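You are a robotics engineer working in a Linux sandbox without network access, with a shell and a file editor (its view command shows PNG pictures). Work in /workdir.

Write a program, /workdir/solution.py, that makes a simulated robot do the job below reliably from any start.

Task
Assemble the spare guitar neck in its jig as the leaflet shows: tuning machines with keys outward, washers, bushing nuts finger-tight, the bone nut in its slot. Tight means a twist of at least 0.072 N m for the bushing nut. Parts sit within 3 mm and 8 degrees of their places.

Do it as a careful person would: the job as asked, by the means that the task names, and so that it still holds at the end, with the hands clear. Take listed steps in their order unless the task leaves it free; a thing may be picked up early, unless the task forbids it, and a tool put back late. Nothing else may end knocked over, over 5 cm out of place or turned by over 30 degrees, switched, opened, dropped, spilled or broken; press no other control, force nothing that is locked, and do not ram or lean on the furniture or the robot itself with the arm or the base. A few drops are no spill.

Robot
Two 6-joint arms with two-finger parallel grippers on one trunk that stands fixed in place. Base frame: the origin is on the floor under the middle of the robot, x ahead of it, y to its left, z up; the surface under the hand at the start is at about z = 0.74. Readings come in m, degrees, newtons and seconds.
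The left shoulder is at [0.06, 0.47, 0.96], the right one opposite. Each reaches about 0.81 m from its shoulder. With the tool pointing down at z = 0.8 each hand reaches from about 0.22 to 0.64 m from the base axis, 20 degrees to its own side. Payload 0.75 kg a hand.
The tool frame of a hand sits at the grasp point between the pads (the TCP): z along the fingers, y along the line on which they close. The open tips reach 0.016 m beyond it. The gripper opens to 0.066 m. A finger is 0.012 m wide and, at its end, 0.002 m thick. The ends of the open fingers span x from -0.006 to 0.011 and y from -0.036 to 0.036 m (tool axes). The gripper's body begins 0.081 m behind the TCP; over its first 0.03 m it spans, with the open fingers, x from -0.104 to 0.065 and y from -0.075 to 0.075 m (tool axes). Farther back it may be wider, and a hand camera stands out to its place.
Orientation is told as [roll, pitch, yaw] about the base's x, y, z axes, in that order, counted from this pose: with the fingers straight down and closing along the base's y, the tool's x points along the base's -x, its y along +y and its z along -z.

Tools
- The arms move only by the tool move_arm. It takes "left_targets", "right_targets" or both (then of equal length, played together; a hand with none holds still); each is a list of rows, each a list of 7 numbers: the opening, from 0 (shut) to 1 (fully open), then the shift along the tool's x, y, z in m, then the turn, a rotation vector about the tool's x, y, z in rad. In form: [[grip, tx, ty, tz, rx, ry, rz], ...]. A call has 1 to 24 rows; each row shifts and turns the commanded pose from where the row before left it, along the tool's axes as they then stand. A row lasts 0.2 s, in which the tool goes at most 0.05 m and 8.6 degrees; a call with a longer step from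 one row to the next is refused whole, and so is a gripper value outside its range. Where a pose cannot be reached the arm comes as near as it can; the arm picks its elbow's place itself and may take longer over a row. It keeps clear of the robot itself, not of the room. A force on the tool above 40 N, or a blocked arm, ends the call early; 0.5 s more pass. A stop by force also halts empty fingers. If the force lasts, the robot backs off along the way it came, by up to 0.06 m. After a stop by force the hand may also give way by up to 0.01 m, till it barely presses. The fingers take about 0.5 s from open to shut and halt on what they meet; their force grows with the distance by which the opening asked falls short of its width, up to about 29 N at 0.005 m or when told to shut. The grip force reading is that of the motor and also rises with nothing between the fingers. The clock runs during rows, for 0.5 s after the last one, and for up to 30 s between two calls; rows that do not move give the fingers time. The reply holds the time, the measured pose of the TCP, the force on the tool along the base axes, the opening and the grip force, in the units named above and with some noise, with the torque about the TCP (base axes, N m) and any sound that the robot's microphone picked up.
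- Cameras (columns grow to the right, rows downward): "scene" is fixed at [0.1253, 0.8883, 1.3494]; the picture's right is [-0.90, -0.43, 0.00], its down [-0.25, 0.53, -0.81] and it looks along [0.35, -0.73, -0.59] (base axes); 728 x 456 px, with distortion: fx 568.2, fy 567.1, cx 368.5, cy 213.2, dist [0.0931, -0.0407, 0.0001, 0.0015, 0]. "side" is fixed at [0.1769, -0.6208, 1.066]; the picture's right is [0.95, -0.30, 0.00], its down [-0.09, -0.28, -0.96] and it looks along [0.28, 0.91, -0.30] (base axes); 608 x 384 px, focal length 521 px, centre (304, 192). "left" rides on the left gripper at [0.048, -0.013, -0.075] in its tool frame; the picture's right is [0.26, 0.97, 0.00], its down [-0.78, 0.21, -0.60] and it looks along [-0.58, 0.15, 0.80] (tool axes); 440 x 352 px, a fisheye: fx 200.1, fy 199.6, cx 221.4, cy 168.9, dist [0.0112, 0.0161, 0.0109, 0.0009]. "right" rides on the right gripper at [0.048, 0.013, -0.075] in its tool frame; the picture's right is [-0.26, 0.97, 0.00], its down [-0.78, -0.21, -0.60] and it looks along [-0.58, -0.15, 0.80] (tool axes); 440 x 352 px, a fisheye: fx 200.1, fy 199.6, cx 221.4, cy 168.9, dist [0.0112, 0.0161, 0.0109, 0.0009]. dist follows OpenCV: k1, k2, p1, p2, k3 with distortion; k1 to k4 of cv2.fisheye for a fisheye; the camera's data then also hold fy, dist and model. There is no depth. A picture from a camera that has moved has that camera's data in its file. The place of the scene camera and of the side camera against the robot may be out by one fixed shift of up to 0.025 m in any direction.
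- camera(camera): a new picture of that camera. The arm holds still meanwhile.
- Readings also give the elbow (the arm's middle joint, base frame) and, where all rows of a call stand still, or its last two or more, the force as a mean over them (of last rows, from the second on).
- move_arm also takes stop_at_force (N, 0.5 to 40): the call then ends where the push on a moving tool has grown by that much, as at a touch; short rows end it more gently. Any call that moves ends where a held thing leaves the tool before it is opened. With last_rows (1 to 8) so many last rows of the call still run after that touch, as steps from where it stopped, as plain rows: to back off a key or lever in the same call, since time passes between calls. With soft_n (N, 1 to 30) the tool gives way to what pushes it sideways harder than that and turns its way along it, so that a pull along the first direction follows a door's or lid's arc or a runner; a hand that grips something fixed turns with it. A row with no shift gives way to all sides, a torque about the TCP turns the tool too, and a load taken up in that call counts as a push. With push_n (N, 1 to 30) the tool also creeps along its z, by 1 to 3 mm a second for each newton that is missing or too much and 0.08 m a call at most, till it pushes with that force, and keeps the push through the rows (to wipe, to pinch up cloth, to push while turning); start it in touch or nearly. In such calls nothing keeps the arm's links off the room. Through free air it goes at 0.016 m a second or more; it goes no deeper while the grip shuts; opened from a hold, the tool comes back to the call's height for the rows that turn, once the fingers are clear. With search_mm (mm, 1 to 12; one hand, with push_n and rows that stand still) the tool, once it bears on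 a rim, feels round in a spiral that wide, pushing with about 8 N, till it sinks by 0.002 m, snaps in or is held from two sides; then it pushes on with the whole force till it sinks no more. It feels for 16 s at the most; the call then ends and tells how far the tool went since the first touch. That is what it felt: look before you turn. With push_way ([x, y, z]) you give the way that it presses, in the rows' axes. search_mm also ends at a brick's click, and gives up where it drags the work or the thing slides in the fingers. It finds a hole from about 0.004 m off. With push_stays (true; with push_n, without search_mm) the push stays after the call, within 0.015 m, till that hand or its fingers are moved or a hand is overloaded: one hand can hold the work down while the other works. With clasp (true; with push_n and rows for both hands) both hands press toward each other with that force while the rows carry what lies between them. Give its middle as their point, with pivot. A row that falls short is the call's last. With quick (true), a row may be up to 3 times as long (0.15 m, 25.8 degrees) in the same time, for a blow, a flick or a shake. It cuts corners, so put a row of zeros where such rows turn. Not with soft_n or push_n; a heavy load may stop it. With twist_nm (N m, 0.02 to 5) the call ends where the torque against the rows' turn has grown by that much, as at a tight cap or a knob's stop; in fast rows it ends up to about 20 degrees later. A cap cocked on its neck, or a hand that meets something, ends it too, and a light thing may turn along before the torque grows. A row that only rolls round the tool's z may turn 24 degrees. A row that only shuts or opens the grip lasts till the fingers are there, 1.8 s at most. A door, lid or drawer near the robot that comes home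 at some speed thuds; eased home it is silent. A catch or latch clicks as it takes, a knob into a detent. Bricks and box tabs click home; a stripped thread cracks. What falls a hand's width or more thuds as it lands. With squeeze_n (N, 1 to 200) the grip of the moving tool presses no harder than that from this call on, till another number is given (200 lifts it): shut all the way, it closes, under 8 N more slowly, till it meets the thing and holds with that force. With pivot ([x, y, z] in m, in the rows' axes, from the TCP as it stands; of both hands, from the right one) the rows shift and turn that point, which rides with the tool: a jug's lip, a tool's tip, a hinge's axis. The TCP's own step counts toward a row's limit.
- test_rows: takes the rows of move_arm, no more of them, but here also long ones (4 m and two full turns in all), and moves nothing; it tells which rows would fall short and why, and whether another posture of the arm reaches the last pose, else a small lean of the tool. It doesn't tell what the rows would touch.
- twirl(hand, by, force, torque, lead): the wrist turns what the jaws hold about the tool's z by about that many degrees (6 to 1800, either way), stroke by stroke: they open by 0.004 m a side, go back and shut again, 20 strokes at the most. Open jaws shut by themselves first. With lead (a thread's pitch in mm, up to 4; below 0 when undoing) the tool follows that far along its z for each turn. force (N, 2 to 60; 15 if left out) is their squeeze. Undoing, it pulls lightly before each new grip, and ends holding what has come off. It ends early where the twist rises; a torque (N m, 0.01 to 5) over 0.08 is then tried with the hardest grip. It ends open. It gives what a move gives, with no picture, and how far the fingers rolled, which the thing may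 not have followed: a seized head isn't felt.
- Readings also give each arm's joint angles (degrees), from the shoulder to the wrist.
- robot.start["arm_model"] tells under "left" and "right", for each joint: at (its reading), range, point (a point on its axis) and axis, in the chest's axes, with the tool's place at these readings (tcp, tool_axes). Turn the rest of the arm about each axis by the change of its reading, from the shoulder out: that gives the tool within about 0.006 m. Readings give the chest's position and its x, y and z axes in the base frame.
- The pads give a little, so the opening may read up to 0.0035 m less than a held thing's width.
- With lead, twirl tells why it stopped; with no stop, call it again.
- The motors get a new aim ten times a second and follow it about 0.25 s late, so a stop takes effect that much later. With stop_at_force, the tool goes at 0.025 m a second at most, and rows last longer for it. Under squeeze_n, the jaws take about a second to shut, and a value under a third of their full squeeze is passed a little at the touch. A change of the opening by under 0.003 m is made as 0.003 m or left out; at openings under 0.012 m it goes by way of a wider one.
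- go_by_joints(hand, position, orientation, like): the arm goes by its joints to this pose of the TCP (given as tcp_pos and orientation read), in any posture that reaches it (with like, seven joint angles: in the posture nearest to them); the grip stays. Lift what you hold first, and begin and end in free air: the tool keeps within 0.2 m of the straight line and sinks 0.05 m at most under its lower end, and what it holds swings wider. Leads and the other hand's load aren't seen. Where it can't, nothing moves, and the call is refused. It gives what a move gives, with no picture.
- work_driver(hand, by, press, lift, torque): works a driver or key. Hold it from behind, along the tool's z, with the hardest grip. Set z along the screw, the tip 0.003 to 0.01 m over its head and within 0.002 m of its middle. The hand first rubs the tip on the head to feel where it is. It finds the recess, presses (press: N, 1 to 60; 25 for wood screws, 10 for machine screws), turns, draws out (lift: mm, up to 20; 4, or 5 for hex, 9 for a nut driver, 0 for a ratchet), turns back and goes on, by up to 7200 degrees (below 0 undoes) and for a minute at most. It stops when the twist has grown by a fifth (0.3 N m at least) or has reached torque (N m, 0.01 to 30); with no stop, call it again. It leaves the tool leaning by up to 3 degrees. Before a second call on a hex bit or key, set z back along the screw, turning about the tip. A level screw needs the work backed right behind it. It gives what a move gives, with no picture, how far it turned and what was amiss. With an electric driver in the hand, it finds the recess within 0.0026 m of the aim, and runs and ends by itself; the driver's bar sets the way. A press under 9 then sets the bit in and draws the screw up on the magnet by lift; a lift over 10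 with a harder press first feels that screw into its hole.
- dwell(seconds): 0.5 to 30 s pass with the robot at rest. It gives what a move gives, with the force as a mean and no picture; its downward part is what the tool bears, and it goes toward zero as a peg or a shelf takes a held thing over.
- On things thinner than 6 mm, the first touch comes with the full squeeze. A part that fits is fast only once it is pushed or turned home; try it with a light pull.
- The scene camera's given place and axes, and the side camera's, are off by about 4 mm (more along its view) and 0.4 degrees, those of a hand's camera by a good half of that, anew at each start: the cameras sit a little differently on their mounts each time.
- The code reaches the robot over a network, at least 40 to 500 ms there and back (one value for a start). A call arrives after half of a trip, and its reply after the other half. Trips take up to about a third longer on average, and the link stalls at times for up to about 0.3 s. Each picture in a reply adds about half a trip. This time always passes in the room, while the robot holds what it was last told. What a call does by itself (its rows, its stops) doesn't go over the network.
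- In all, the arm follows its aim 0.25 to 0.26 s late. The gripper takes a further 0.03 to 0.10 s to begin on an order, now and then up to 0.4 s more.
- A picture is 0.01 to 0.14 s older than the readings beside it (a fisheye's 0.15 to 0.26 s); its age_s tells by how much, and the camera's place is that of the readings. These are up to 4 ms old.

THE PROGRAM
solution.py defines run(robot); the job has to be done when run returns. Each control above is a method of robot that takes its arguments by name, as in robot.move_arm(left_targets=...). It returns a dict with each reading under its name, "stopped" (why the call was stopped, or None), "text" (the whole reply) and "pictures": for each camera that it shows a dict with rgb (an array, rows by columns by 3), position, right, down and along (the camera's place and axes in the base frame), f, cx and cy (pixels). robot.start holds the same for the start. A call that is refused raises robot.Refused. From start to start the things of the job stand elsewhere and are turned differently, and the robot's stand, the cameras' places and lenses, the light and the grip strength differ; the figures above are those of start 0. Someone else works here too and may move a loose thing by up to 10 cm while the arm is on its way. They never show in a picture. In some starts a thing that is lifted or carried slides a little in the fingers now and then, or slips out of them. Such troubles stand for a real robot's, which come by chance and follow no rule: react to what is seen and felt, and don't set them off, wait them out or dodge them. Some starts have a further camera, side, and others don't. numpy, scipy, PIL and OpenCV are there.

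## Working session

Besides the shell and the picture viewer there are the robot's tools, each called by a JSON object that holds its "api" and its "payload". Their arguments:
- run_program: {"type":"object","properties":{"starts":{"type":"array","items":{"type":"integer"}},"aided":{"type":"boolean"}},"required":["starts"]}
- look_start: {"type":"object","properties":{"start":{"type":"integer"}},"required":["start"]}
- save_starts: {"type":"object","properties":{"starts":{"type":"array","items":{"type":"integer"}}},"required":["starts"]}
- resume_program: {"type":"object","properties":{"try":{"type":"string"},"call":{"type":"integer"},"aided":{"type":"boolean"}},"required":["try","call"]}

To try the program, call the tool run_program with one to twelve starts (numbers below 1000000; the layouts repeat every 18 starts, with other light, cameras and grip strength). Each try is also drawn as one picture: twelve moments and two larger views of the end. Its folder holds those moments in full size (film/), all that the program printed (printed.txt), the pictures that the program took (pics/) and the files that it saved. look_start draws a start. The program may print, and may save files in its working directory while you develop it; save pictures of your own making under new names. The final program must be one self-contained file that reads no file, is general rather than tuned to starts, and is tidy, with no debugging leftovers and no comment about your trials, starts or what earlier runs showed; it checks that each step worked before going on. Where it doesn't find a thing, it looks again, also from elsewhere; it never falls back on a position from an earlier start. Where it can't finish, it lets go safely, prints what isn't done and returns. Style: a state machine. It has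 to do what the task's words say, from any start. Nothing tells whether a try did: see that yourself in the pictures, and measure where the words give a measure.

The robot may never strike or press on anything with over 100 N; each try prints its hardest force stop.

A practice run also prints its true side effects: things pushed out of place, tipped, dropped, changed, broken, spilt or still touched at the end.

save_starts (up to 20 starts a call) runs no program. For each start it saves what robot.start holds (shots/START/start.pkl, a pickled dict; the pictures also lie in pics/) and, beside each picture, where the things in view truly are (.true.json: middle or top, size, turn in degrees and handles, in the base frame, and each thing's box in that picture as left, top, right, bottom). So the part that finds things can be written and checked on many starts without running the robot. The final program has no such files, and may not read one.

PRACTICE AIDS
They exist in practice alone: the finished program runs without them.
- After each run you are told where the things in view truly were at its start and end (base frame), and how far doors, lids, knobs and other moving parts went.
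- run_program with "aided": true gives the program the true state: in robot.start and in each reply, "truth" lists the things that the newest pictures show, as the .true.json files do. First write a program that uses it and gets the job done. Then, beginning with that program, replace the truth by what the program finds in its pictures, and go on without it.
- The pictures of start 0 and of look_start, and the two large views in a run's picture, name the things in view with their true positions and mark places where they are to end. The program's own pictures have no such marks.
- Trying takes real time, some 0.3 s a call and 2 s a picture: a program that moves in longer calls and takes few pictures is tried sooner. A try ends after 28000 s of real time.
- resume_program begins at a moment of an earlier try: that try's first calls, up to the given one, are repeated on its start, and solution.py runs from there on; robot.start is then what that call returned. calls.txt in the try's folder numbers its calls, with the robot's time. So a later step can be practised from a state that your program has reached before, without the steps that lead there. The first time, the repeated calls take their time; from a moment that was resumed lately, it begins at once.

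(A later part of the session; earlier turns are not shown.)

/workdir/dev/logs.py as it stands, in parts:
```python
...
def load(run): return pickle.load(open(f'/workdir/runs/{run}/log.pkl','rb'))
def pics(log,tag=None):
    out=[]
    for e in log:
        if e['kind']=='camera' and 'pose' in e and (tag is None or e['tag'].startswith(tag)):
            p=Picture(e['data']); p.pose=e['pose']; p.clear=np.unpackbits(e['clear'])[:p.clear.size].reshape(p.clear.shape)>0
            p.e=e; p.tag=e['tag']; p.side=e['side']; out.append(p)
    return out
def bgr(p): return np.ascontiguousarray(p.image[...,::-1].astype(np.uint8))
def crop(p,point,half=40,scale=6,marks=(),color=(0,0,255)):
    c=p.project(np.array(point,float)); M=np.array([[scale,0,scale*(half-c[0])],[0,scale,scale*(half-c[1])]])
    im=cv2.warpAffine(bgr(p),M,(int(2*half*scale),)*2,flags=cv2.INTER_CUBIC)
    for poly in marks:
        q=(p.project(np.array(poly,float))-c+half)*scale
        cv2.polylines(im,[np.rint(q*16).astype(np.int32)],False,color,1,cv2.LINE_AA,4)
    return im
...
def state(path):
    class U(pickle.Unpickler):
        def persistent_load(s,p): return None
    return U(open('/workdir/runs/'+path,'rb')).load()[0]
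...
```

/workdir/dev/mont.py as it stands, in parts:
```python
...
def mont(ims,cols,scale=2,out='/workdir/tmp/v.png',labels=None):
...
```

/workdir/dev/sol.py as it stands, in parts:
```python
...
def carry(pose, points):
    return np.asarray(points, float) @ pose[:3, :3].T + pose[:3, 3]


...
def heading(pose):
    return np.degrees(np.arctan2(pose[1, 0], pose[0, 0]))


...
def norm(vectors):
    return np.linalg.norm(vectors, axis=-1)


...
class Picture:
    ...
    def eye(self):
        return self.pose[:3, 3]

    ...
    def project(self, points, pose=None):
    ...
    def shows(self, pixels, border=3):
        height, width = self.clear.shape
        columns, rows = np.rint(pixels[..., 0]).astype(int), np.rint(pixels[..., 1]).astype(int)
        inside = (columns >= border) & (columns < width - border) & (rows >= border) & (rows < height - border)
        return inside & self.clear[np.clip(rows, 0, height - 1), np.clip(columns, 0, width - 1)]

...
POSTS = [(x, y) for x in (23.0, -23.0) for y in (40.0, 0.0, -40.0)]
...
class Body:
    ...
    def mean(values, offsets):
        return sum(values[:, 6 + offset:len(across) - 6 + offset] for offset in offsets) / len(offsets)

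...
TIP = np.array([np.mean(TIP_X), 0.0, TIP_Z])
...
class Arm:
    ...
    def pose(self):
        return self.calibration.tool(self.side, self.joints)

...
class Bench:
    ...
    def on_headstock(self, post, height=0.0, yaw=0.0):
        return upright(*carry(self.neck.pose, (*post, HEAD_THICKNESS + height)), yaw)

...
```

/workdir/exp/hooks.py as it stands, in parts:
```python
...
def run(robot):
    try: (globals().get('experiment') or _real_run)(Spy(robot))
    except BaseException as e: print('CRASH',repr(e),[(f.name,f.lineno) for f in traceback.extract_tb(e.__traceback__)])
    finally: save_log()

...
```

```bash
cd /workdir && cat exp/hooks.py exp/e1.py exp/common.py exp/wk.py exp/u7.py exp/l1.py exp/w3.py exp/w2.py dev/logs.py dev/mont.py build.py
```

```text
# ---- development hooks (not part of the final program)
import pickle, traceback
LOG=[]; TAG=['']
np.set_printoptions(precision=2,suppress=True,linewidth=200)
def _slim(r): return {k:v for k,v in r.items() if k not in('text','pictures','arm_model')}
class Spy:
    def __init__(s,robot): s._r=robot; s.start=robot.start; s.Refused=robot.Refused; s.n=0; s.origin=None; s.clock=0; s.truth=robot.start.get('truth'); LOG.append(dict(kind='start',reply={k:v for k,v in robot.start.items() if k!='text'}))
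    def __getattr__(s,name):
        f=getattr(s._r,name)
        def call(**kw):
            r=f(**kw); s.n+=1; s.clock=r.get('clock',s.clock); s.truth=r.get('truth') or s.truth
            e=dict(kind=name,n=s.n,args=kw,reply=_slim(r),tag=TAG[0],clock=s.clock)
            if name=='camera': e['data']=r['pictures'][kw['camera']]
            elif r.get('stopped') or set(kw)&{'push_n','search_mm','twist_nm'} or name not in('move_arm','go_by_joints') or 'sound' in r.get('text',''): e['text']=r.get('text')
            LOG.append(e); return r
        return call
_pic=Arm.picture
def _picture(self):
    p=_pic(self); LOG[-1].update(side=self.side,joints=self.joints,opening=self.opening,live=p); return p
Arm.picture=_picture
_send=Arm.send
def _send2(self,rows,**kw):
    try: _send(self,rows,**kw)
    finally: LOG[-1].update(side=self.side,command=self.command,joints=self.joints,ways=self.ways.copy(),pose=self.pose)
Arm.send=_send2
_anchor=Arm.anchor
def _anchor2(self,c):
    _anchor(self,c); LOG[-1].update(side=self.side,command=self.command,joints=self.joints,ways=self.ways.copy(),pose=self.pose)
Arm.anchor=_anchor2
def save_log():
    for e in LOG:
        if 'live' in e:
            p=e.pop('live'); e['pose']=p.pose; e['clear']=np.packbits(p.clear)
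    pickle.dump(LOG,open('log.pkl','wb'))
def note(**kw): LOG.append(dict(kind='note',tag=TAG[0],**kw))
_real_run=globals().get('run')
def run(robot):
    try: (globals().get('experiment') or _real_run)(Spy(robot))
    except BaseException as e: print('CRASH',repr(e),[(f.name,f.lineno) for f in traceback.extract_tb(e.__traceback__)])
    finally: save_log()

import sys as _sys, types as _types, io as _io
def _register():
    m=_types.ModuleType('sol'); m.__dict__.update(globals()); _sys.modules['sol']=m
    for v in list(globals().values()):
        if isinstance(v,type) and v.__module__ in(__name__,'builtins') and v.__name__ in globals() and v not in(int,float,str):
            try: v.__module__='sol'
            except TypeError: pass
def checkpoint(robot,state,name=''):
    _register()
    class P(pickle.Pickler):
        def persistent_id(s,o): return 'robot' if o is robot else None
    with open('state_%d.pkl'%robot.n,'wb') as f: P(f).dump((state,robot.n,robot.origin))
    print('== checkpoint',name,'call',robot.n,'t=%.0f'%robot.clock)
def restore(robot,path):
    _register()
    class U(pickle.Unpickler):
        def persistent_load(s,p): return robot
    state,robot.n,robot.origin=U(open(path,'rb')).load(); return state
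def true_things(robot,name):
    if robot.origin is None:
        t=[t for t in robot.start['truth'] if t['name']=='guitar neck'][0]
        robot.origin=np.round((np.array(t['centre'])*1000-[633,215,0])/50)*50+[517.1,-25.25,0]; robot.origin[2]=740
    return [dict(t,pose=upright(*(np.array(t['centre'])*1000-robot.origin),t['yaw'])) for t in robot.truth if t['name']==name]
def debug(*a):
    t=' '.join(str(np.round(x,1) if isinstance(x,(np.ndarray,float)) and a[0]!='sight' else x) for x in a)
    n=next((e['n'] for e in LOG[::-1] if 'n' in e),0)
    with open('debug.txt','a') as f: f.write('%d %s\n'%(n,t))
def boot(robot):
    jig,board,neck,rest=make_jig(),make_board(),make_neck(),make_rest(); neck.pose=shift(115.9,0,22); board.pose=shift(-134.1,35); rest.pose=shift(115.9,0,0)
    bodies=[jig,board,neck,rest]; cal=Calibration(robot.start,bodies)
    arms={s:Arm(robot,s,cal) for s in SIDES}
    p=Picture(robot.start['pictures']['scene']); p.pose=cal.base@p.pose
    sc,T=search_body(p,jig,np.arange(-180,180,4),(100,900,-500,700)); sc,T=search_body(p,jig,heading(T)+np.arange(-3,3.1,.5),(100,900,-500,700))
    print('jig',round(sc,2),T[:2,3],heading(T)); cal.set_origin(T)
    cal.loosen(board,[3,3,.01,.01,.01,.3]); cal.loosen(neck,[3,3,.01,.01,.01,.3])
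    for s,a in arms.items(): a.anchor(a.command)
    return cal,arms,bodies
def look(a,bodies,strain=1):
    p=a.picture(); before=p.pose; f=a.calibration.absorb_edges(a.side,a.joints,p,bodies,strain)
    d=step_between(before,p.pose); p.report='%s %s %s'%(d[:3],np.degrees(d[3:]),[tuple(map(int,v)) for v in f.values()]); return p
def park(a):
    a.travel(a.calibration.base@shift(300,-380*SIDES[a.side],960)@pointing(20*SIDES[a.side],0))
def first_look(a,bodies,y):
    cal=a.calibration; jig=bodies[0]
    a.travel(a.within_reach(shift(-10,y,200)@pointing(0,0)),opening=20); TAG[0]='first'
    p2=a.picture(); o2=a.opening; a.set_opening(66); p=a.picture(); a.views=[(p,a.opening),(p2,o2)]
    steep=p.rays(np.stack(np.indices(p.clear.shape)[::-1],-1))[...,2]<-.6; clear=p.clear; p.clear=clear&steep
    sc,T=search_body(p,jig,np.arange(-10,10.1,1),(-150,150,-200,700)); p.clear=clear
    pts=np.array([[x,yy,15.] for x in(-40,40) for yy in(-60,y+150)]); cal.absorb_points(a.side,a.joints,p,pts,p.project(carry(T,pts)),4.)
    f=cal.absorb_edges(a.side,a.joints,p,bodies); print('first',a.side,round(sc,2),T[:2,3],round(heading(T),1),[tuple(map(int,v)) for v in f.values()])
def view(a,x,y,yaw,lean,h=200):
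    T=pointing(yaw,lean); m=a.calibration.mount(a.side); c=(T@m)[:3,3]
    return a.within_reach(shift(*(np.array([x,y,h])-c))@T)
def survey(cal,arms,bodies,verbose=True):
    L,R=arms['left'],arms['right']; pics=[]
    park(L); first_look(R,bodies,0); TAG[0]='survey'
    for x,y,yaw,lean in [(-160,-10,0,-10),(-160,-200,25,-5),(-20,-200,30,10),(-10,-90,60,10),(-110,-60,90,0)]:
        R.travel(view(R,x,y,yaw,lean)); p=look(R,bodies); pics.append(p)
        if verbose: print('R',p.report)
    park(R); first_look(L,bodies,60); TAG[0]='survey'
    for x,y,yaw,lean in [(-150,130,-20,-5),(-160,310,0,-12),(-160,500,10,-12),(-10,480,0,0),(-10,320,-20,5),(-20,170,-35,15),(-110,190,-90,0)]:
        L.travel(view(L,x,y,yaw,lean)); p=look(L,bodies); pics.append(p)
        if verbose: print('L',p.report)
    return pics
def true_machines(robot):
    out=[]
    for t in true_things(robot,'tuning machine'):
        T=t['pose']@turn(Z,90)@shift(-14.2,0,0); T[2,3]=t['foot_top_z'][0]*1000-740; out.append((T,t['tilt']))
    return out
def at_tip(point,orient): return shift(*point)@orient@shift(*-TIP)
def force(a): return np.array(a.reply[a.side+'_ft_force'])
def short_survey(cal,arms,bodies):
    L,R=arms['left'],arms['right']
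    park(L); first_look(R,bodies,0); TAG[0]='survey'
    for x,y,yaw,lean in [(-160,-10,0,-10),(-20,-160,30,10),(-10,-90,60,10),(-110,-60,90,0)]:
        R.travel(view(R,x,y,yaw,lean)); p=look(R,bodies); R.views.append((p,R.opening))
    print('fingers',cal.absorb_fingers('right',R.views),cal.errors['right'][18:21]); del R.views
    park(R); first_look(L,bodies,40); TAG[0]='survey'
    for x,y,yaw,lean in [(-150,130,-20,-5),(-160,310,0,-12),(-10,480,0,0),(-20,170,-35,15),(-110,190,-90,0)]:
        L.travel(view(L,x,y,yaw,lean)); p=look(L,bodies); L.views.append((p,L.opening))
    print('fingers',cal.absorb_fingers('left',L.views),cal.errors['left'][18:21]); del L.views
def refresh(b):
    for old,new in zip(b.bodies,[make_jig(),make_board(),make_neck(),make_rest()]):
        pose=old.pose; old.__dict__.update(new.__dict__); old.pose=pose
def true_washers(robot):
    out=[]
    for t in true_things(robot,'washer'):
        T=t['pose'].copy(); T[2,3]=(7.7 if T[2,3]<10 else 16 if T[2,3]<20 else T[2,3]-.9); out.append((T,t['tilt']))
    return out

def reattach(b,robot,n):
    robot.n=n; robot.origin=np.array([517.1,-25.25,740])
    for a in b.arms:
        a._note(robot.start); a.grip=min(a.opening/66,1); a.anchor(read_pose(robot.start,a.side)); a.ways[:]=0
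def torque(a): return np.array(a.reply[a.side+'_wrist_torque'])
def experiment(robot):
    b=restore(robot,'/workdir/runs/037_start0/state_384.pkl'); cal=b.calibration
    b.parts+=[Nut(upright(-73,19,0,-3)),Nut(upright(-153.1,465,0,124+0)),Nut(upright(86.9,280,0,-33))]
    for n in b.parts[-2:]:
        arm=b.take(b.left); arm.travel(arm.within_reach(shift(*n.pose[:2,3],45)@pointing(arm.bearing(n.pose[:2,3]),10)),40); sight([b.look(arm)],n,(1,1,0,0,0,30))
    posts=list(POSTS)
    for k in range(3):
        TAG[0]='nut%d'%k
        try:
            nut,post=start_nut(b,posts); posts.remove(post); checkpoint(robot,(b,nut,post),'started')
            tighten_nut(b,nut,post)
        except Trouble as e:
            print('TROUBLE',e); break
    checkpoint(robot,b,'nuts')
def experiment(robot):
    b=Bench(robot); cal=b.calibration; cal.base=shift(-517,25,-740)
    for a in b.arms: a.anchor(a.command)
    seed=int(abs(robot.start['right_tcp_pos'][0])*1e5); rnd=np.random.default_rng(seed)
    res={}
    for arm,xy,lean in [(b.left,(23,40),24),(b.right,(-23,0),12),(b.right,(-134,0),0)]:
        b.take(arm); T0=shift(*xy,85)@pointing(arm.bearing(xy),lean)@shift(*-TIP); arm.travel(shift(z=20)@T0)
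        for rep in range(4):
          for name,height,rot,mode in [('a',7,1.5,'g'),('b',15,3,'g'),('c',15,3,(3,1)),('d',15,3,(2,0)),('e',15,3,(8,1)),('f',8,1.5,(1,0)),('g',30,5,'g'),('h',8,1.5,(1,1))]:
            T=shift(*rnd.uniform(-3,3,3))@T0; tip=carry(T,TIP); yaw=arm.bearing(xy)
            R=turn(Z,yaw); above=shift(*tip+height*Z)@R@turn(X,rot)@turn(Y,-rot)@turn(Z,rot)@inverse(R)@shift(*-tip)@T
            goal=cal.joints(arm.side,T); first=cal.joints(arm.side,above)
            arm.sweep(above); arm.send(arm.still(1))
            arm.ways=np.sign(goal-first); lag=Friction().lag(cal.torques(arm.side,goal),arm.ways); cmd=goal-lag
            if mode=='g': arm.anchor(forward(arm.side,cmd)); arm.send(arm.still(1))
            else:
                start=arm.joints-lag; path=[start+(cmd-start)*k/mode[0] for k in range(1,mode[0]+1)]
                if mode[1]:
                    ramp=np.clip(cmd-start,-arm.RAMP,arm.RAMP); path=[start+(cmd-ramp-start)*k/mode[0] for k in range(1,mode[0]+1)]+[cmd-ramp*s for s in(2/3,1/3,0)]
                arm.send(arm.rows_to(path)+arm.still(1))
            j1=arm.joints; arm.send(arm.still(2))
            e=lambda j:(carry(cal.tool(arm.side,j),TIP)-tip)@R[:3,:3]
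            note(name=name,posture=xy,err=e(arm.joints),err1=e(j1),jerr=np.degrees(arm.joints-goal),travel=np.degrees(goal-first))
def bench_boot(robot):
    b=Bench(robot); cal=b.calibration; b.neck.pose=shift(115.9,0,22); b.board.pose=shift(-134.1,35); b.rest.pose=shift(115.9,0,0)
    p=Picture(robot.start['pictures']['scene']); p.pose=cal.base@p.pose
    sc,T=search_body(p,b.jig,np.arange(-180,180,4),(100,900,-500,700)); sc,T=search_body(p,b.jig,heading(T)+np.arange(-3,3.1,.5),(100,900,-500,700))
    cal.set_origin(T); cal.loosen(b.board,[3,3,.01,.01,.01,.3]); cal.loosen(b.neck,[3,3,.01,.01,.01,.3])
    for a in b.arms: a.anchor(a.command)
    return b
def experiment(robot):
    W=[Washer(T) for T,t in true_washers(robot) if t<5 and T[2,3]<10]
    b=bench_boot(robot); cal=b.calibration; b.parts+=W
    L,R=b.arms; park(L); first_look(R,b.bodies,0)
    for x,y,yaw,lean in [(-160,-10,0,-10),(-10,-90,60,10),(-110,-60,90,0)]:
        R.travel(view(R,x,y,yaw,lean)); p=look(R,b.bodies); R.views.append((p,R.opening))
    cal.absorb_fingers('right',R.views); del R.views
    arm=R; W=[w for w in W if b.best_turn(arm,w,corner_grip(0,.6,0),w.pose)[0]>2.5]
    variants=[(l,p,o) for l in(0,6,12) for p in(2.5,9,18) for o in(200,6)]
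    rnd=np.random.default_rng(int(abs(robot.start['right_tcp_pos'][0])*1e5)); rnd.shuffle(variants)
    for k,(lean,press,sq) in enumerate(variants):
        w=W[k%len(W)]; g=corner_grip(0,.6,lean); TAG[0]='t%d'%k
        try:
            m,w.pose=b.best_turn(arm,w,g,w.pose)
            arm.travel(shift(z=22)@w.pose@g,w.OPENING); sight([b.look(arm)],w,(3,3,0,0,0,0)); sight([b.look(arm)],w,(.5,.5,0,0,0,0))
            miss=arm.land(w.pose@g,.8,press=2.5)
            if press>3: arm.sink(shift(z=-press)@w.pose@g,4)
            a=(inverse(w.pose)@arm.pose@inverse(g)); arm.set_opening(0,squeeze_n=sq); arm.set_opening(0); c=(inverse(w.pose)@arm.pose@inverse(g))[:3,3]; w1=arm.opening
            at=arm.pose; b.look(arm)
            arm.slide(shift(z=8)@arm.pose); arm.set_opening(0,squeeze_n=200); w2=arm.opening
            debug('T',lean,press,sq,'m',round(m,1),a[:3,3],'roll',round(np.degrees(a[2,1]),1),c,round(w1,1),round(w2,1))
            if w2>5: arm.glide(at)
            arm.set_opening(w.OPENING); arm.slide(shift(z=20)@arm.pose)
        except Trouble as e: debug('T',lean,press,sq,e); arm.set_opening(w.OPENING); arm.slide(shift(z=20)@arm.pose)
def experiment(robot):
    b=restore(robot,'/workdir/runs/023_start0/state_244.pkl'); cal=b.calibration; refresh(b)
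    robot.truth=pickle.load(open('/workdir/runs/018_start0/log.pkl','rb'))[0]['reply']['truth']; b.parts+=[Washer(T) for T,_ in true_washers(robot)]
    posts=list(POSTS)
    while posts:
        TAG[0]='washer%d'%len(posts)
        try: post=fit_washer(b,posts)
        except Trouble as e:
            print('TROUBLE',e); break
        posts.remove(post)
    checkpoint(robot,b,'washers')
import pickle,sys,numpy as np,cv2
sys.path.insert(0,'/workdir/dev')
from sol import *
from mont import mont
np.set_printoptions(precision=2,suppress=True,linewidth=200)
def load(run): return pickle.load(open(f'/workdir/runs/{run}/log.pkl','rb'))
def pics(log,tag=None):
    out=[]
    for e in log:
        if e['kind']=='camera' and 'pose' in e and (tag is None or e['tag'].startswith(tag)):
            p=Picture(e['data']); p.pose=e['pose']; p.clear=np.unpackbits(e['clear'])[:p.clear.size].reshape(p.clear.shape)>0
            p.e=e; p.tag=e['tag']; p.side=e['side']; out.append(p)
    return out
def bgr(p): return np.ascontiguousarray(p.image[...,::-1].astype(np.uint8))
def crop(p,point,half=40,scale=6,marks=(),color=(0,0,255)):
    c=p.project(np.array(point,float)); M=np.array([[scale,0,scale*(half-c[0])],[0,scale,scale*(half-c[1])]])
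    im=cv2.warpAffine(bgr(p),M,(int(2*half*scale),)*2,flags=cv2.INTER_CUBIC)
    for poly in marks:
        q=(p.project(np.array(poly,float))-c+half)*scale
        cv2.polylines(im,[np.rint(q*16).astype(np.int32)],False,color,1,cv2.LINE_AA,4)
    return im
def ortho(p,x0,x1,y0,y1,z,res=0.5):
    g=np.stack(np.meshgrid(np.arange(x0,x1,res),np.arange(y0,y1,res),[z],indexing='ij'),-1)[:,:,0]
    return np.clip(p.read(p.project(g))[...,::-1],0,255).astype(np.uint8).copy()
def true_world(log):
    """function that takes a truth entry to its pose in the world"""
    t=[t for t in log[0]['reply']['truth'] if t['name']=='guitar neck'][0]
    o=np.array(t['centre'])*1000-[115.9,240.25,35]; o[2]=740
    return lambda t: upright(*(np.array(t['centre'])*1000-o),t['yaw'])
def patch(p,T,x0,x1,y0,y1,z,res=0.2):
    g=np.stack(np.meshgrid(np.arange(x0,x1,res),np.arange(y0,y1,res),[z],indexing='ij'),-1)[:,:,0]
    return np.clip(p.read(p.project(carry(T,g)))[...,::-1],0,255).astype(np.uint8).copy()
import sol as _sol
def state(path):
    class U(pickle.Unpickler):
        def persistent_load(s,p): return None
    return U(open('/workdir/runs/'+path,'rb')).load()[0]
def overlay(p,outline,pose,half=50,scale=4,centre=(0,0,0)):
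    pts,ways,w=outline.seen_from(carry(inverse(pose),p.eye))
    return crop(p,carry(pose,centre),half,scale,[carry(pose,[a-.5*b,a+.5*b]) for a,b in zip(pts,ways)])
import sys,cv2,numpy as np
def mont(ims,cols,scale=2,out='/workdir/tmp/v.png',labels=None):
    ims=[cv2.imread(i) if isinstance(i,str) else i for i in ims]
    ims=[cv2.resize(i,None,fx=scale,fy=scale,interpolation=cv2.INTER_CUBIC) if scale!=1 else i.copy() for i in ims]
    ims=[cv2.cvtColor(i,cv2.COLOR_GRAY2BGR) if i.ndim==2 else i for i in ims]
    h=max(i.shape[0] for i in ims); w=max(i.shape[1] for i in ims)
    rows=(len(ims)+cols-1)//cols
    M=np.zeros((rows*h,cols*w,3),np.uint8)
    for k,i in enumerate(ims):
        if labels: cv2.putText(i,str(labels[k]),(3,14),0,0.5,(0,255,255),1)
        M[k//cols*h:k//cols*h+i.shape[0],k%cols*w:k%cols*w+i.shape[1]]=i
    cv2.imwrite(out,M)
if __name__=='__main__':
    fs=sys.argv[3:]
    mont(fs,int(sys.argv[1]),float(sys.argv[2]),labels=[f.split('/')[-1] for f in fs])
import sys,glob
parts=[open(f).read() for f in sorted(glob.glob('/workdir/src/*.py'))]
out='/workdir/solution.py'
args=sys.argv[1:]
open('/workdir/dev/sol.py','w').write(''.join(parts)+'\n\ndef debug(*a): pass\n')
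if args!=['lib']:
    if args and args!=['final']: parts+=['\n\n'+open('/workdir/exp/hooks.py').read()]+['\n\n'+open(a).read() for a in args if a!='dev']
    open(out,'w').write(''.join(parts)); compile(''.join(parts),out,'exec')
```

View /workdir/start0/pics/000_scene.png

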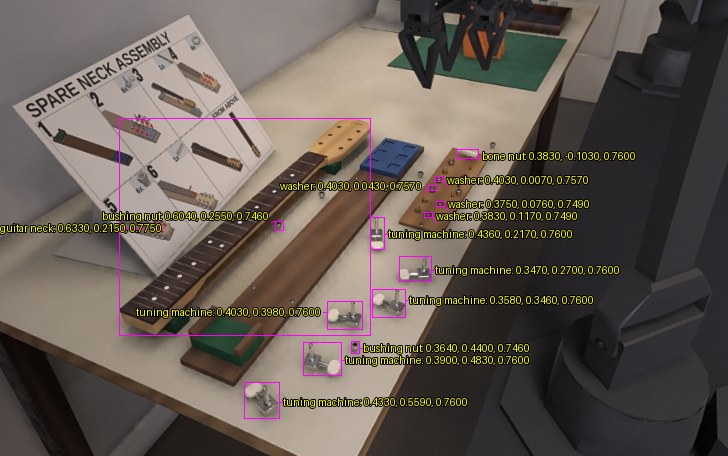

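```bash
cd /workdir && ls runs | tail -20 && cat runs/038_start0/debug.txt && ls runs/038_start0 && cat dev/ed.py
```

```text
024_start0
025_start0
026_start0
027_start0
028_start0
029_start0
030_start0
031_start0
032_start0
033_start0
034_start0
035_start0
036_start1
036_start10
036_start5
037_start0
038_start0
039_start0
039_start1
039_start2
387 sight bushing nut [-0.1 -0.7 -0.  -0.   0.  -5.6] 1.12
389 sight bushing nut [-0.9  0.3 -0.  -0.   0.  -1.6] 0.97
389 fetch bushing nut [-152.5  465.3   -0. ] (23.0, 40.0) left 24 None
391 sight bushing nut [-0.2 -0.3 -0.  -0.   0.  -1.9] 0.86
393 sight bushing nut [ 0.1  0.  -0.  -0.   0.  -0. ] 1.07
399 landed [ 0.2  0.1 -0.6]
400 picked [ 0.5 -0.8 -0.7] 10.5
402 sight bushing nut [ 0.   0.   0.5 -0.   1.1  0. ] 1.41
404 sight bushing nut [-0.5  0.  -0.  -0.   1.1  0. ] 1.47
414 nut [0.1 0.2 0.2] 13.6
416 sight bushing nut [-0.9 -0.  -0.1 -0.  -0.3  0. ] 0.34
429 nut [ 1.9 -0.5  1.5] 10.1
431 sight bushing nut [-0.3 -0.   0.1 -0.   0.3  0. ] 0.44
441 nut [ 0.4 -0.2  1.3] 9.3
calls.txt
debug.txt
film
film.png
log.pkl
pics
printed.txt
solution.py
state_442.pkl
def sub(f,a,b):
    f='/workdir/'+f; s=open(f).read(); assert s.count(a)==1,(f,a,s.count(a)); open(f,'w').write(s.replace(a,b))
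def between(f,a,b,new):
    f='/workdir/'+f; s=open(f).read(); i=s.index(a); j=s.index(b,i+1) if b else len(s); open(f,'w').write(s[:i]+new+s[j:])
```

```bash
cd /workdir && cat > tmp/a.py <<'E'
import sys; sys.path.insert(0,'/workdir/dev')
from logs import *
N=[e for s in(0,1,2) for e in load('039_start%d'%s) if e['kind']=='note']
for p in [(23,40),(-23,0),(-134,0)]:
    for n in 'ab':
        E=[e for e in N if e['posture']==p and e['name']==n]
        print(p,n,'travel',np.mean([e['travel'] for e in E],0),'err',np.mean([e['err'] for e in E],0),np.std([e['err'] for e in E],0),'jerr sd',np.std([e['jerr'] for e in E],0))
log=load('038_start0')
for e in log:
    if e['kind'] in('go_by_joints','move_arm') and 403<e['n']<416: print(e['n'],e['kind'],e['clock'],carry(e['pose'],TIP),np.degrees(e['joints']))
E
python3 build.py lib; python3 tmp/a.py
```

```text
(23, 40) a travel [ 0.74  1.92 -2.85 -2.86  2.38  3.11] err [ 0.26 -0.06 -0.42] [0.19 0.57 0.43] jerr sd [0.05 0.13 0.29 0.15 0.28 0.22]
(23, 40) b travel [ 1.47  3.71 -5.3  -5.88  4.38  6.4 ] err [ 0.15  1.43 -0.38] [0.23 0.61 0.31] jerr sd [0.04 0.09 0.2  0.16 0.2  0.18]
(-23, 0) a travel [ 0.66  2.22 -3.22 -2.08  2.46  2.54] err [-0.05 -0.01 -0.68] [0.37 0.59 0.19] jerr sd [0.07 0.26 0.52 0.11 0.4  0.12]
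(-23, 0) b travel [ 1.32  4.27 -5.94 -4.24  4.54  5.19] err [ 0.05  1.04 -0.58] [0.59 0.72 0.41] jerr sd [0.06 0.22 0.41 0.13 0.26 0.15]
(-134, 0) a travel [ 0.58  1.86 -2.16 -1.58  1.78  2.49] err [-0.38 -0.33 -0.62] [0.26 0.38 0.34] jerr sd [0.08 0.12 0.21 0.15 0.2  0.15]
(-134, 0) b travel [ 1.17  3.7  -4.09 -3.21  3.32  5.01] err [ 0.04  0.1  -0.41] [0.41 0.61 0.28] jerr sd [0.06 0.1  0.21 0.15 0.16 0.1 ]
405 go_by_joints 769.6 [26.39 38.4  80.03] [-42.52  54.37  49.33  -3.85  49.23   1.96]
406 go_by_joints 770.7 [26.31 37.92 73.76] [-43.37  54.73  49.89  -0.53  48.06  -1.39]
407 move_arm 771.8 [23.95 39.87 68.92] [-43.47  55.    50.01  -0.16  48.56  -1.66]
408 go_by_joints 772.9 [25.67 37.96 79.42] [-42.47  54.53  49.09  -4.34  49.52   2.22]
409 go_by_joints 774.1 [27.03 36.44 76.76] [-43.45  54.96  48.84  -0.41  48.88  -1.46]
410 move_arm 775.1 [27.03 36.44 76.36] [-43.45  54.99  48.86  -0.41  48.83  -1.46]
411 go_by_joints 776.3 [25.29 37.78 79.22] [-42.53  54.5   49.18  -4.23  49.46   2.19]
412 go_by_joints 777.5 [25.64 37.8  74.26] [-43.53  54.67  49.88  -0.05  48.23  -2.04]
413 move_arm 778.6 [25.21 38.26 72.05] [-43.56  54.83  49.93   0.1   48.22  -2.17]
414 move_arm 782.2 [28.3  32.08 66.56] [-43.7   55.72  49.83  -0.19  45.74  -1.27]
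415 move_arm 784.0 [26.63 36.52 83.19] [-43.64  54.04  49.52   0.3   48.73  -2.53]
```

```bash
cd /workdir && cat > tmp/a.py <<'E'
import sys; sys.path.insert(0,'/workdir/dev')
from logs import *
log=load('038_start0'); P=pics(log); print([p.e['n'] for p in P])
b=state('037_start0/state_384.pkl')
ims=[]
for p in P:
    if p.e['n'] in(404,416):
        T=b.on_headstock((23,40))
        ims.append(bgr(p)); ims.append(crop(p,carry(T,(0,0,18)),44,5,[carry(T,[(0,0,0),(0,0,17.5)])]))
mont(ims,2,1)
E
python3 tmp/a.py
```

```text
[387, 389, 391, 393, 402, 404, 416, 431]
```

View /workdir/tmp/v.png

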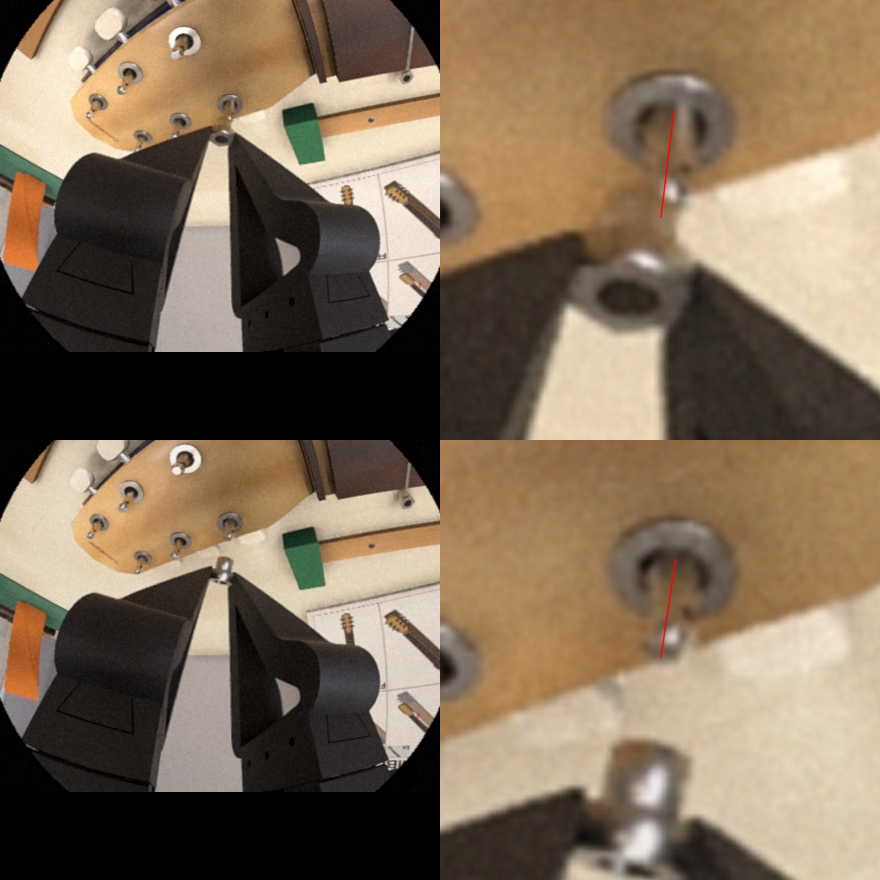

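```bash
cd /workdir && cat > tmp/a.py <<'E'
import sys; sys.path.insert(0,'/workdir/dev')
from logs import *
log=load('037_start0'); P=pics(log)
b=state('037_start0/state_384.pkl'); print(b.neck.pose[:3,3],heading(b.neck.pose))
ims=[];lab=[]
for p in P:
    if norm(p.eye[:2])<110 and p.eye[2]<190 and len(ims)<24 and p.e['opening']>18:
        for post in sorted(POSTS,key=lambda q:norm(p.project(carry(b.on_headstock(q),(0,0,10)))-[220,110]))[:4]:
            T=b.on_headstock(post)
            if p.shows(p.project(carry(T,(0,0,18)))):
                ims.append(crop(p,carry(T,(0,0,9)),22,4.5,[carry(T,[(-.3,0,15),(.3,0,15)]),carry(T,[(0,-.3,15),(0,.3,15)])])); lab.append('%d %s %d,%d'%(p.e['n'],p.side[0],*post))
mont(ims[:24],6,1,labels=lab)
E
python3 tmp/a.py
```

```text
[-0.57  0.34 31.4 ] -0.2615623841261053
```

View /workdir/tmp/v.png

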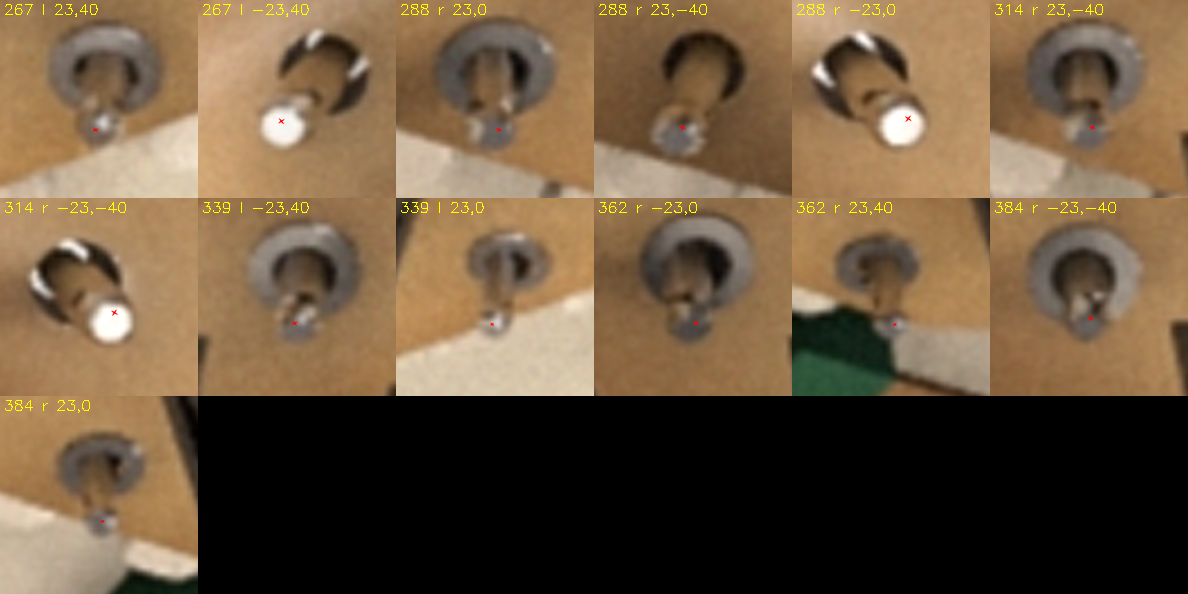

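```bash
cd /workdir && cat exp/u1.py exp/u2.py; for r in 028 029 030; do echo == $r; head -c 1500 runs/${r}_start0/debug.txt 2>/dev/null; head -c 1500 runs/${r}_start0/printed.txt; done
```

```text
def experiment(robot):
    b=restore(robot,'/workdir/runs/023_start0/state_244.pkl'); cal=b.calibration; refresh(b); reattach(b,robot,331)
    nut=Nut(upright(-72,20,0,3)); b.parts.append(nut); post=(23,-40); arm=b.right
    TAG[0]='nut'
    g=corner_grip(7.6,1.,20)
    m,start=b.best_turn(arm,nut,g,nut.pose); print('pick',m,heading(start)); nut.pose=start
    b.take(arm).travel(shift(z=40)@nut.pose@g,nut.OPENING)
    nut.pose=sight(b,[b.look(arm)],nut,(1.5,1.5,0,0,0,20))
    m,nut.pose=b.best_turn(arm,nut,g,nut.pose); print('pick',m,heading(nut.pose))
    arm.slide(shift(z=14)@nut.pose@g)
    nut.pose=sight(b,[b.look(arm)],nut,(.7,.7,0,0,0,4))
    miss=arm.land(nut.pose@g,.7)
    arm.set_opening(0); held=inverse(arm.pose)@nut.pose
    print('   picked',miss,(inverse(nut.pose)@arm.pose@inverse(g))[:3,3],arm.opening)
    arm.slide(shift(z=15)@arm.pose)
    p=b.look(arm); nut.pose=arm.pose@held; nut.pose=sight(b,[p],nut,(.7,.7,.3,0,2,3)); held=inverse(arm.pose)@nut.pose
    print('   held',step_between(np.eye(4),g@held))
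    centre=arm.bearing(post)
    def seat(z,yaw): return upright(*carry(b.neck.pose,(*post,HEAD_THICKNESS+z)),centre+yaw)
    print([arm.reaches(seat(z,a)@g) for z in(-5,25) for a in(-30,30)])
    arm.travel(shift(z=6)@seat(20,30)@inverse(held))
    p=b.look(arm); nut.pose=arm.pose@held; nut.pose=sight(b,[p],nut,(.4,.4,.3,0,1,2)); held=inverse(arm.pose)@nut.pose
    print('miss',arm.land(seat(19.5,30)@inverse(held),.5))
    checkpoint(robot,(b,nut,held),'hover')
    for z in(15,10,5,0,-4,-8,-11):
        arm.work([seat(z,30)@inverse(held)],pace=2); T=inverse(seat(0,30))@arm.pose@held
        print(z,T[:3,3],round(tilt_of(T),1),force(arm),arm.reply['text'][-80:] if 'sound' in arm.reply['text'] else '')
    b.look(arm); robot.camera(camera='side')
    checkpoint(robot,(b,nut,held),'down')
def experiment(robot):
    b,nut,held=restore(robot,'/workdir/runs/028_start0/state_363.pkl'); cal=b.calibration
    post=(23,-40); arm=b.right; TAG[0]='nut'
    centre=arm.bearing(post)
    def seat(z,yaw): return upright(*carry(b.neck.pose,(*post,HEAD_THICKNESS+z)),centre+yaw)
    def say(w):
        T=inverse(seat(0,0))@arm.pose@held; txt=arm.reply['text']
        print(w,T[:3,3],round(heading(T),1),round(tilt_of(T),1),round(arm.opening,1),torque(arm),txt[txt.find('sound'):][:80] if 'sound' in txt else ''); return T[2,3]
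    arm.work([seat(-3,30)@inverse(held)],pace=2); z=say('relax')
    for i in range(8):
        arm.work([seat(z-3,a)@inverse(held) for a in range(25,-31,-5)],pace=30,pause=2); z=say('turned')
        arm.work([seat(z,-30)@inverse(held)],opening=19,pause=2)
        arm.work([seat(z,a)@inverse(held) for a in range(-25,31,5)],pace=30,pause=2); say('  back')
        p=b.look(arm); pose,score=fit_outline([p],nut.OUTLINE,seat(z,30),(.3,.3,2,0,0,15)); T=inverse(seat(0,30))@pose; print('    seen',T[:3,3],round(heading(T),1),round(score,2))
        arm.set_opening(0); say('  shut')
    robot.camera(camera='side')
    checkpoint(robot,(b,nut,held),'turned')
== 028
pick 3.6729064051566214 3.0000000000000004
   sight [-1.18 -0.92 -0.  ] -3.6 0.76
pick 5.169592370461899 -0.5926603406043983
   sight [ 0.28  0.3  -0.  ] 0.3 0.98
   picked [-0.04  0.14 -0.11] [-0.   -0.18 -0.93] 10.5
   sight [0.25 0.34 0.4 ] -1.4 1.49
   held [ 0.25  0.51  1.32  0.   -0.   -0.02]
[True, True, True, True]
   sight [-0.26 -0.23 -0.08] -1.4 1.21
miss [-0.97 -0.66 -1.46]
== checkpoint hover call 354 t=710
15 [ 0.81 -0.8  17.65] 0.1 [-16.  -11.2   4.6] 
10 [-0.92  0.51  8.75] 0.3 [1.4 1.2 3.6] 
5 [-0.86  0.65  4.15] 0.3 [-6.2 -3.7  3.8] 
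0 [-1.1   0.5   1.05] 0.3 [-11.6  -6.8   6.8] 
-4 [-0.51  0.21  1.05] 0.1 [-1.8 -0.8 11.1] 
-8 [0.1  0.09 0.86] 0.2 [-6.2 -5.7 13.1] 
-11 [ 0.73 -0.25  0.77] 0.3 [-9.  -7.1 15.7] 
== checkpoint down call 363 t=721
== 029
relax [ 0.   -0.04  1.37] 29.8 0.3 10.5 [ 0.05  0.01 -0.02] 
turned [ 0.06 -0.08  0.26] -30.2 0.2 10.5 [ 0.02 -0.02  0.1 ] 
  back [-0.73 -0.23 -0.93] 30.1 0.2 19.4 [-0.01 -0.05 -0.06] 
    seen [ 0.13  0.52 -1.09] 2.8 0.67
  shut [-0.33  0.31 -0.83] 30.2 0.4 10.3 [-0.01 -0.12 -0.06] 
turned [ 0.27  0.28 -1.33] -29.8 0.4 10.3 [0.06 0.03 0.09] 
  back [-0.84  0.06 -3.33] 30.1 0.2 19.2 [-0.01 -0.08 -0.1 ] 
    seen [ 0.08  0.41 -1.14] 0.7 0.7
  shut [-0.4  0.2 -2.8] 30.3 0.5 10.3 [ 0.01 -0.09 -0.06] 
turned [-0.11  0.19 -3.38] -29.7 0.4 10.3 [-0.04 -0.01  0.13] 
  back [ 0.12  0.04 -5.11] 30.4 0.2 19.2 [-0.03 -0.05 -0.07] 
    seen [-0.12 -0.1  -0.67] 1.7 0.84
  shut [ 0.93  0.44 -5.13] 30.4 0.1 14.3 [-0.04 -0.05  0.03] 
turned [ 1.31 -0.43 -5.44] -29.8 0.4 14.3 [-0.02  0.1   0.05] 
  back [ 0.1   0.66 -5.03] 30.1 0.2 19.2 [-0.01 -0.1  -0.08] 
    seen [ 0.2  -0.02 -0.92] 4.5 0.48
  shut [ 0.34  0.66 -4.9 ] 30.2 0.3 14.3 [-0.05 -0.05 -0.05] 
turned [ 1.65 -0.4  -5.54] -29.9 0.6 14.3 [-0.04 -0.08  0.11] 
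  back [ 0.74  0.85 -5.1 ] 30.3 0.1 19.4 [-0.01 -0.08 -0.07] 
    seen [-0.01 -0.09 -0.96] -0.6 0.73
  shut [ 0.57  0.47 -5.04] 30.3 0.1 14.6 [ 0.07  0.02 -0.12] 
turned [ 2.38 -0.91 -3.96] -29.6 0.8 10.3 [0.07 0.03 0.08] 
  back [-0.63 -0.27 -4.57] 30.4 0.1 19.2 [-0.04 -0.1  -0.1 ] 
    seen [ 0.09  0.1  -0.65] 2.9 0.52
  shut [-0.68  0.29 -3.38] 30.6 0.1 10.5 [ 0.   -0.05 -0.02] 
turned [ 0.14  0.05 -4.12] -29.9 0.6 10.5 [0.11 0.1  0.08] 
  back [-1.29 -0.09 -5.09] 30.4 0.2 19== 030
pick -10.0 3.0000000000000004
   sight [-0.99 -1.54 -0.  ] -5.2 1.07
pick -10.0 -2.2485115098193726
   sight [ 0.15  0.67 -0.  ] -0.7 1.01
   picked [-2.28 -0.4   2.74] [-1.55 -0.41  2.65] 10.3
   sight [0.96 0.15 0.15] 0.4 0.85
   held [ 2.47  0.6  -2.53 -0.01 -0.03  0.01]
[596, 599]
   sight [ 0.43 -0.19  0.23] -0.4 1.13
miss [-0.58 -1.71 -1.85]
15 [-2.53 -0.88 14.97] 0.1 [-1.2 -0.7  5.1] 
10 [-2.39 -0.38  9.29] 0.5 [-5.2 -3.9  2.5] 
5 [-0.92 -0.06  4.31] 0.7 [9.4 9.6 6.7] 
0 [-0.24 -0.24 -1.91] 0.5 [6.7 7.1 3.5] 
-4 [ 0.57 -0.3  -2.18] 0.7 [ 9.1 10.8  7.7] 
-8 [ 0.89 -0.21 -2.02] 0.5 [-14.  -11.7   7. ] 
== checkpoint down call 274 t=550
0 t=601 [ -4.14  -0.47 -10.52] -172 the arm has no room for the strokes | clock: 601.0
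left_tcp_pos: [0.2893, 0.3898, 0.9297]
left_orientation: [0.0, -0.7, -18.0]
left_ft_force: [-0.4, -0.3, 0.1]
left_mean force: [0.41, 0.12, -0.23]
left_wrist_torque: [-0.01, 0.02, -0.01]
left_gripper_width: 0.0659
left_gripper_force: 0.1
left_joint angles: [19.2, -16.3, 0.0, 133.1, 0.0, 62.5, 1.2]
left_elbow: [0.034, 0.4791, 1.265]
right_tcp_pos: [0.493, -0.0672, 0.7997]
right_orientation: [-0.8, -1.8, -132.8]
right_ft_force: [11.5, 9.8, 0.4]
right_mean force: [12.28, 10.86, 1.61]
right_wrist_torque: [-0.15, 0.03, 0.0]
right_gripper_width: 0.0108
right_gripper_force: 13.5
right_joint angles: [42.7, 66.4, 0.0, 28.5, 0.7, 86.9, 175.4]
right_elbow: [0.2798, -0.2672, 1.025]
chest position: [-0.0002, 0.0002, 0.96]
chest axes: [[1.0, 0.0, 0.0001], [0.0, 1.0, 0.
```

```bash
cd /workdir && cat > tmp/a.py <<'E'
import sys; sys.path.insert(0,'/workdir/dev')
from logs import *
b=state('037_start0/state_384.pkl')
ims=[];lab=[]
for run in('024_start0','018_start0'):
  for p in pics(load(run)):
    for post in POSTS:
        T=b.on_headstock(post); top=carry(T,(0,0,17)); d=top-p.eye
        if norm(d)<(100 if run[:3]=='024' else 0) and p.shows(p.project(top)):
            ims.append(crop(p,carry(T,(0,0,11)),22,4.5)); lab.append('%d %.0f %.0f'%(p.e['n'],norm(d),np.degrees(np.arccos(-d[2]/norm(d)))))
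o=np.argsort([-int(l.split()[2]) for l in lab])[:18]
mont([ims[i] for i in o],6,1,labels=[lab[i] for i in o])
E
python3 tmp/a.py
```

```text
(no output)
```

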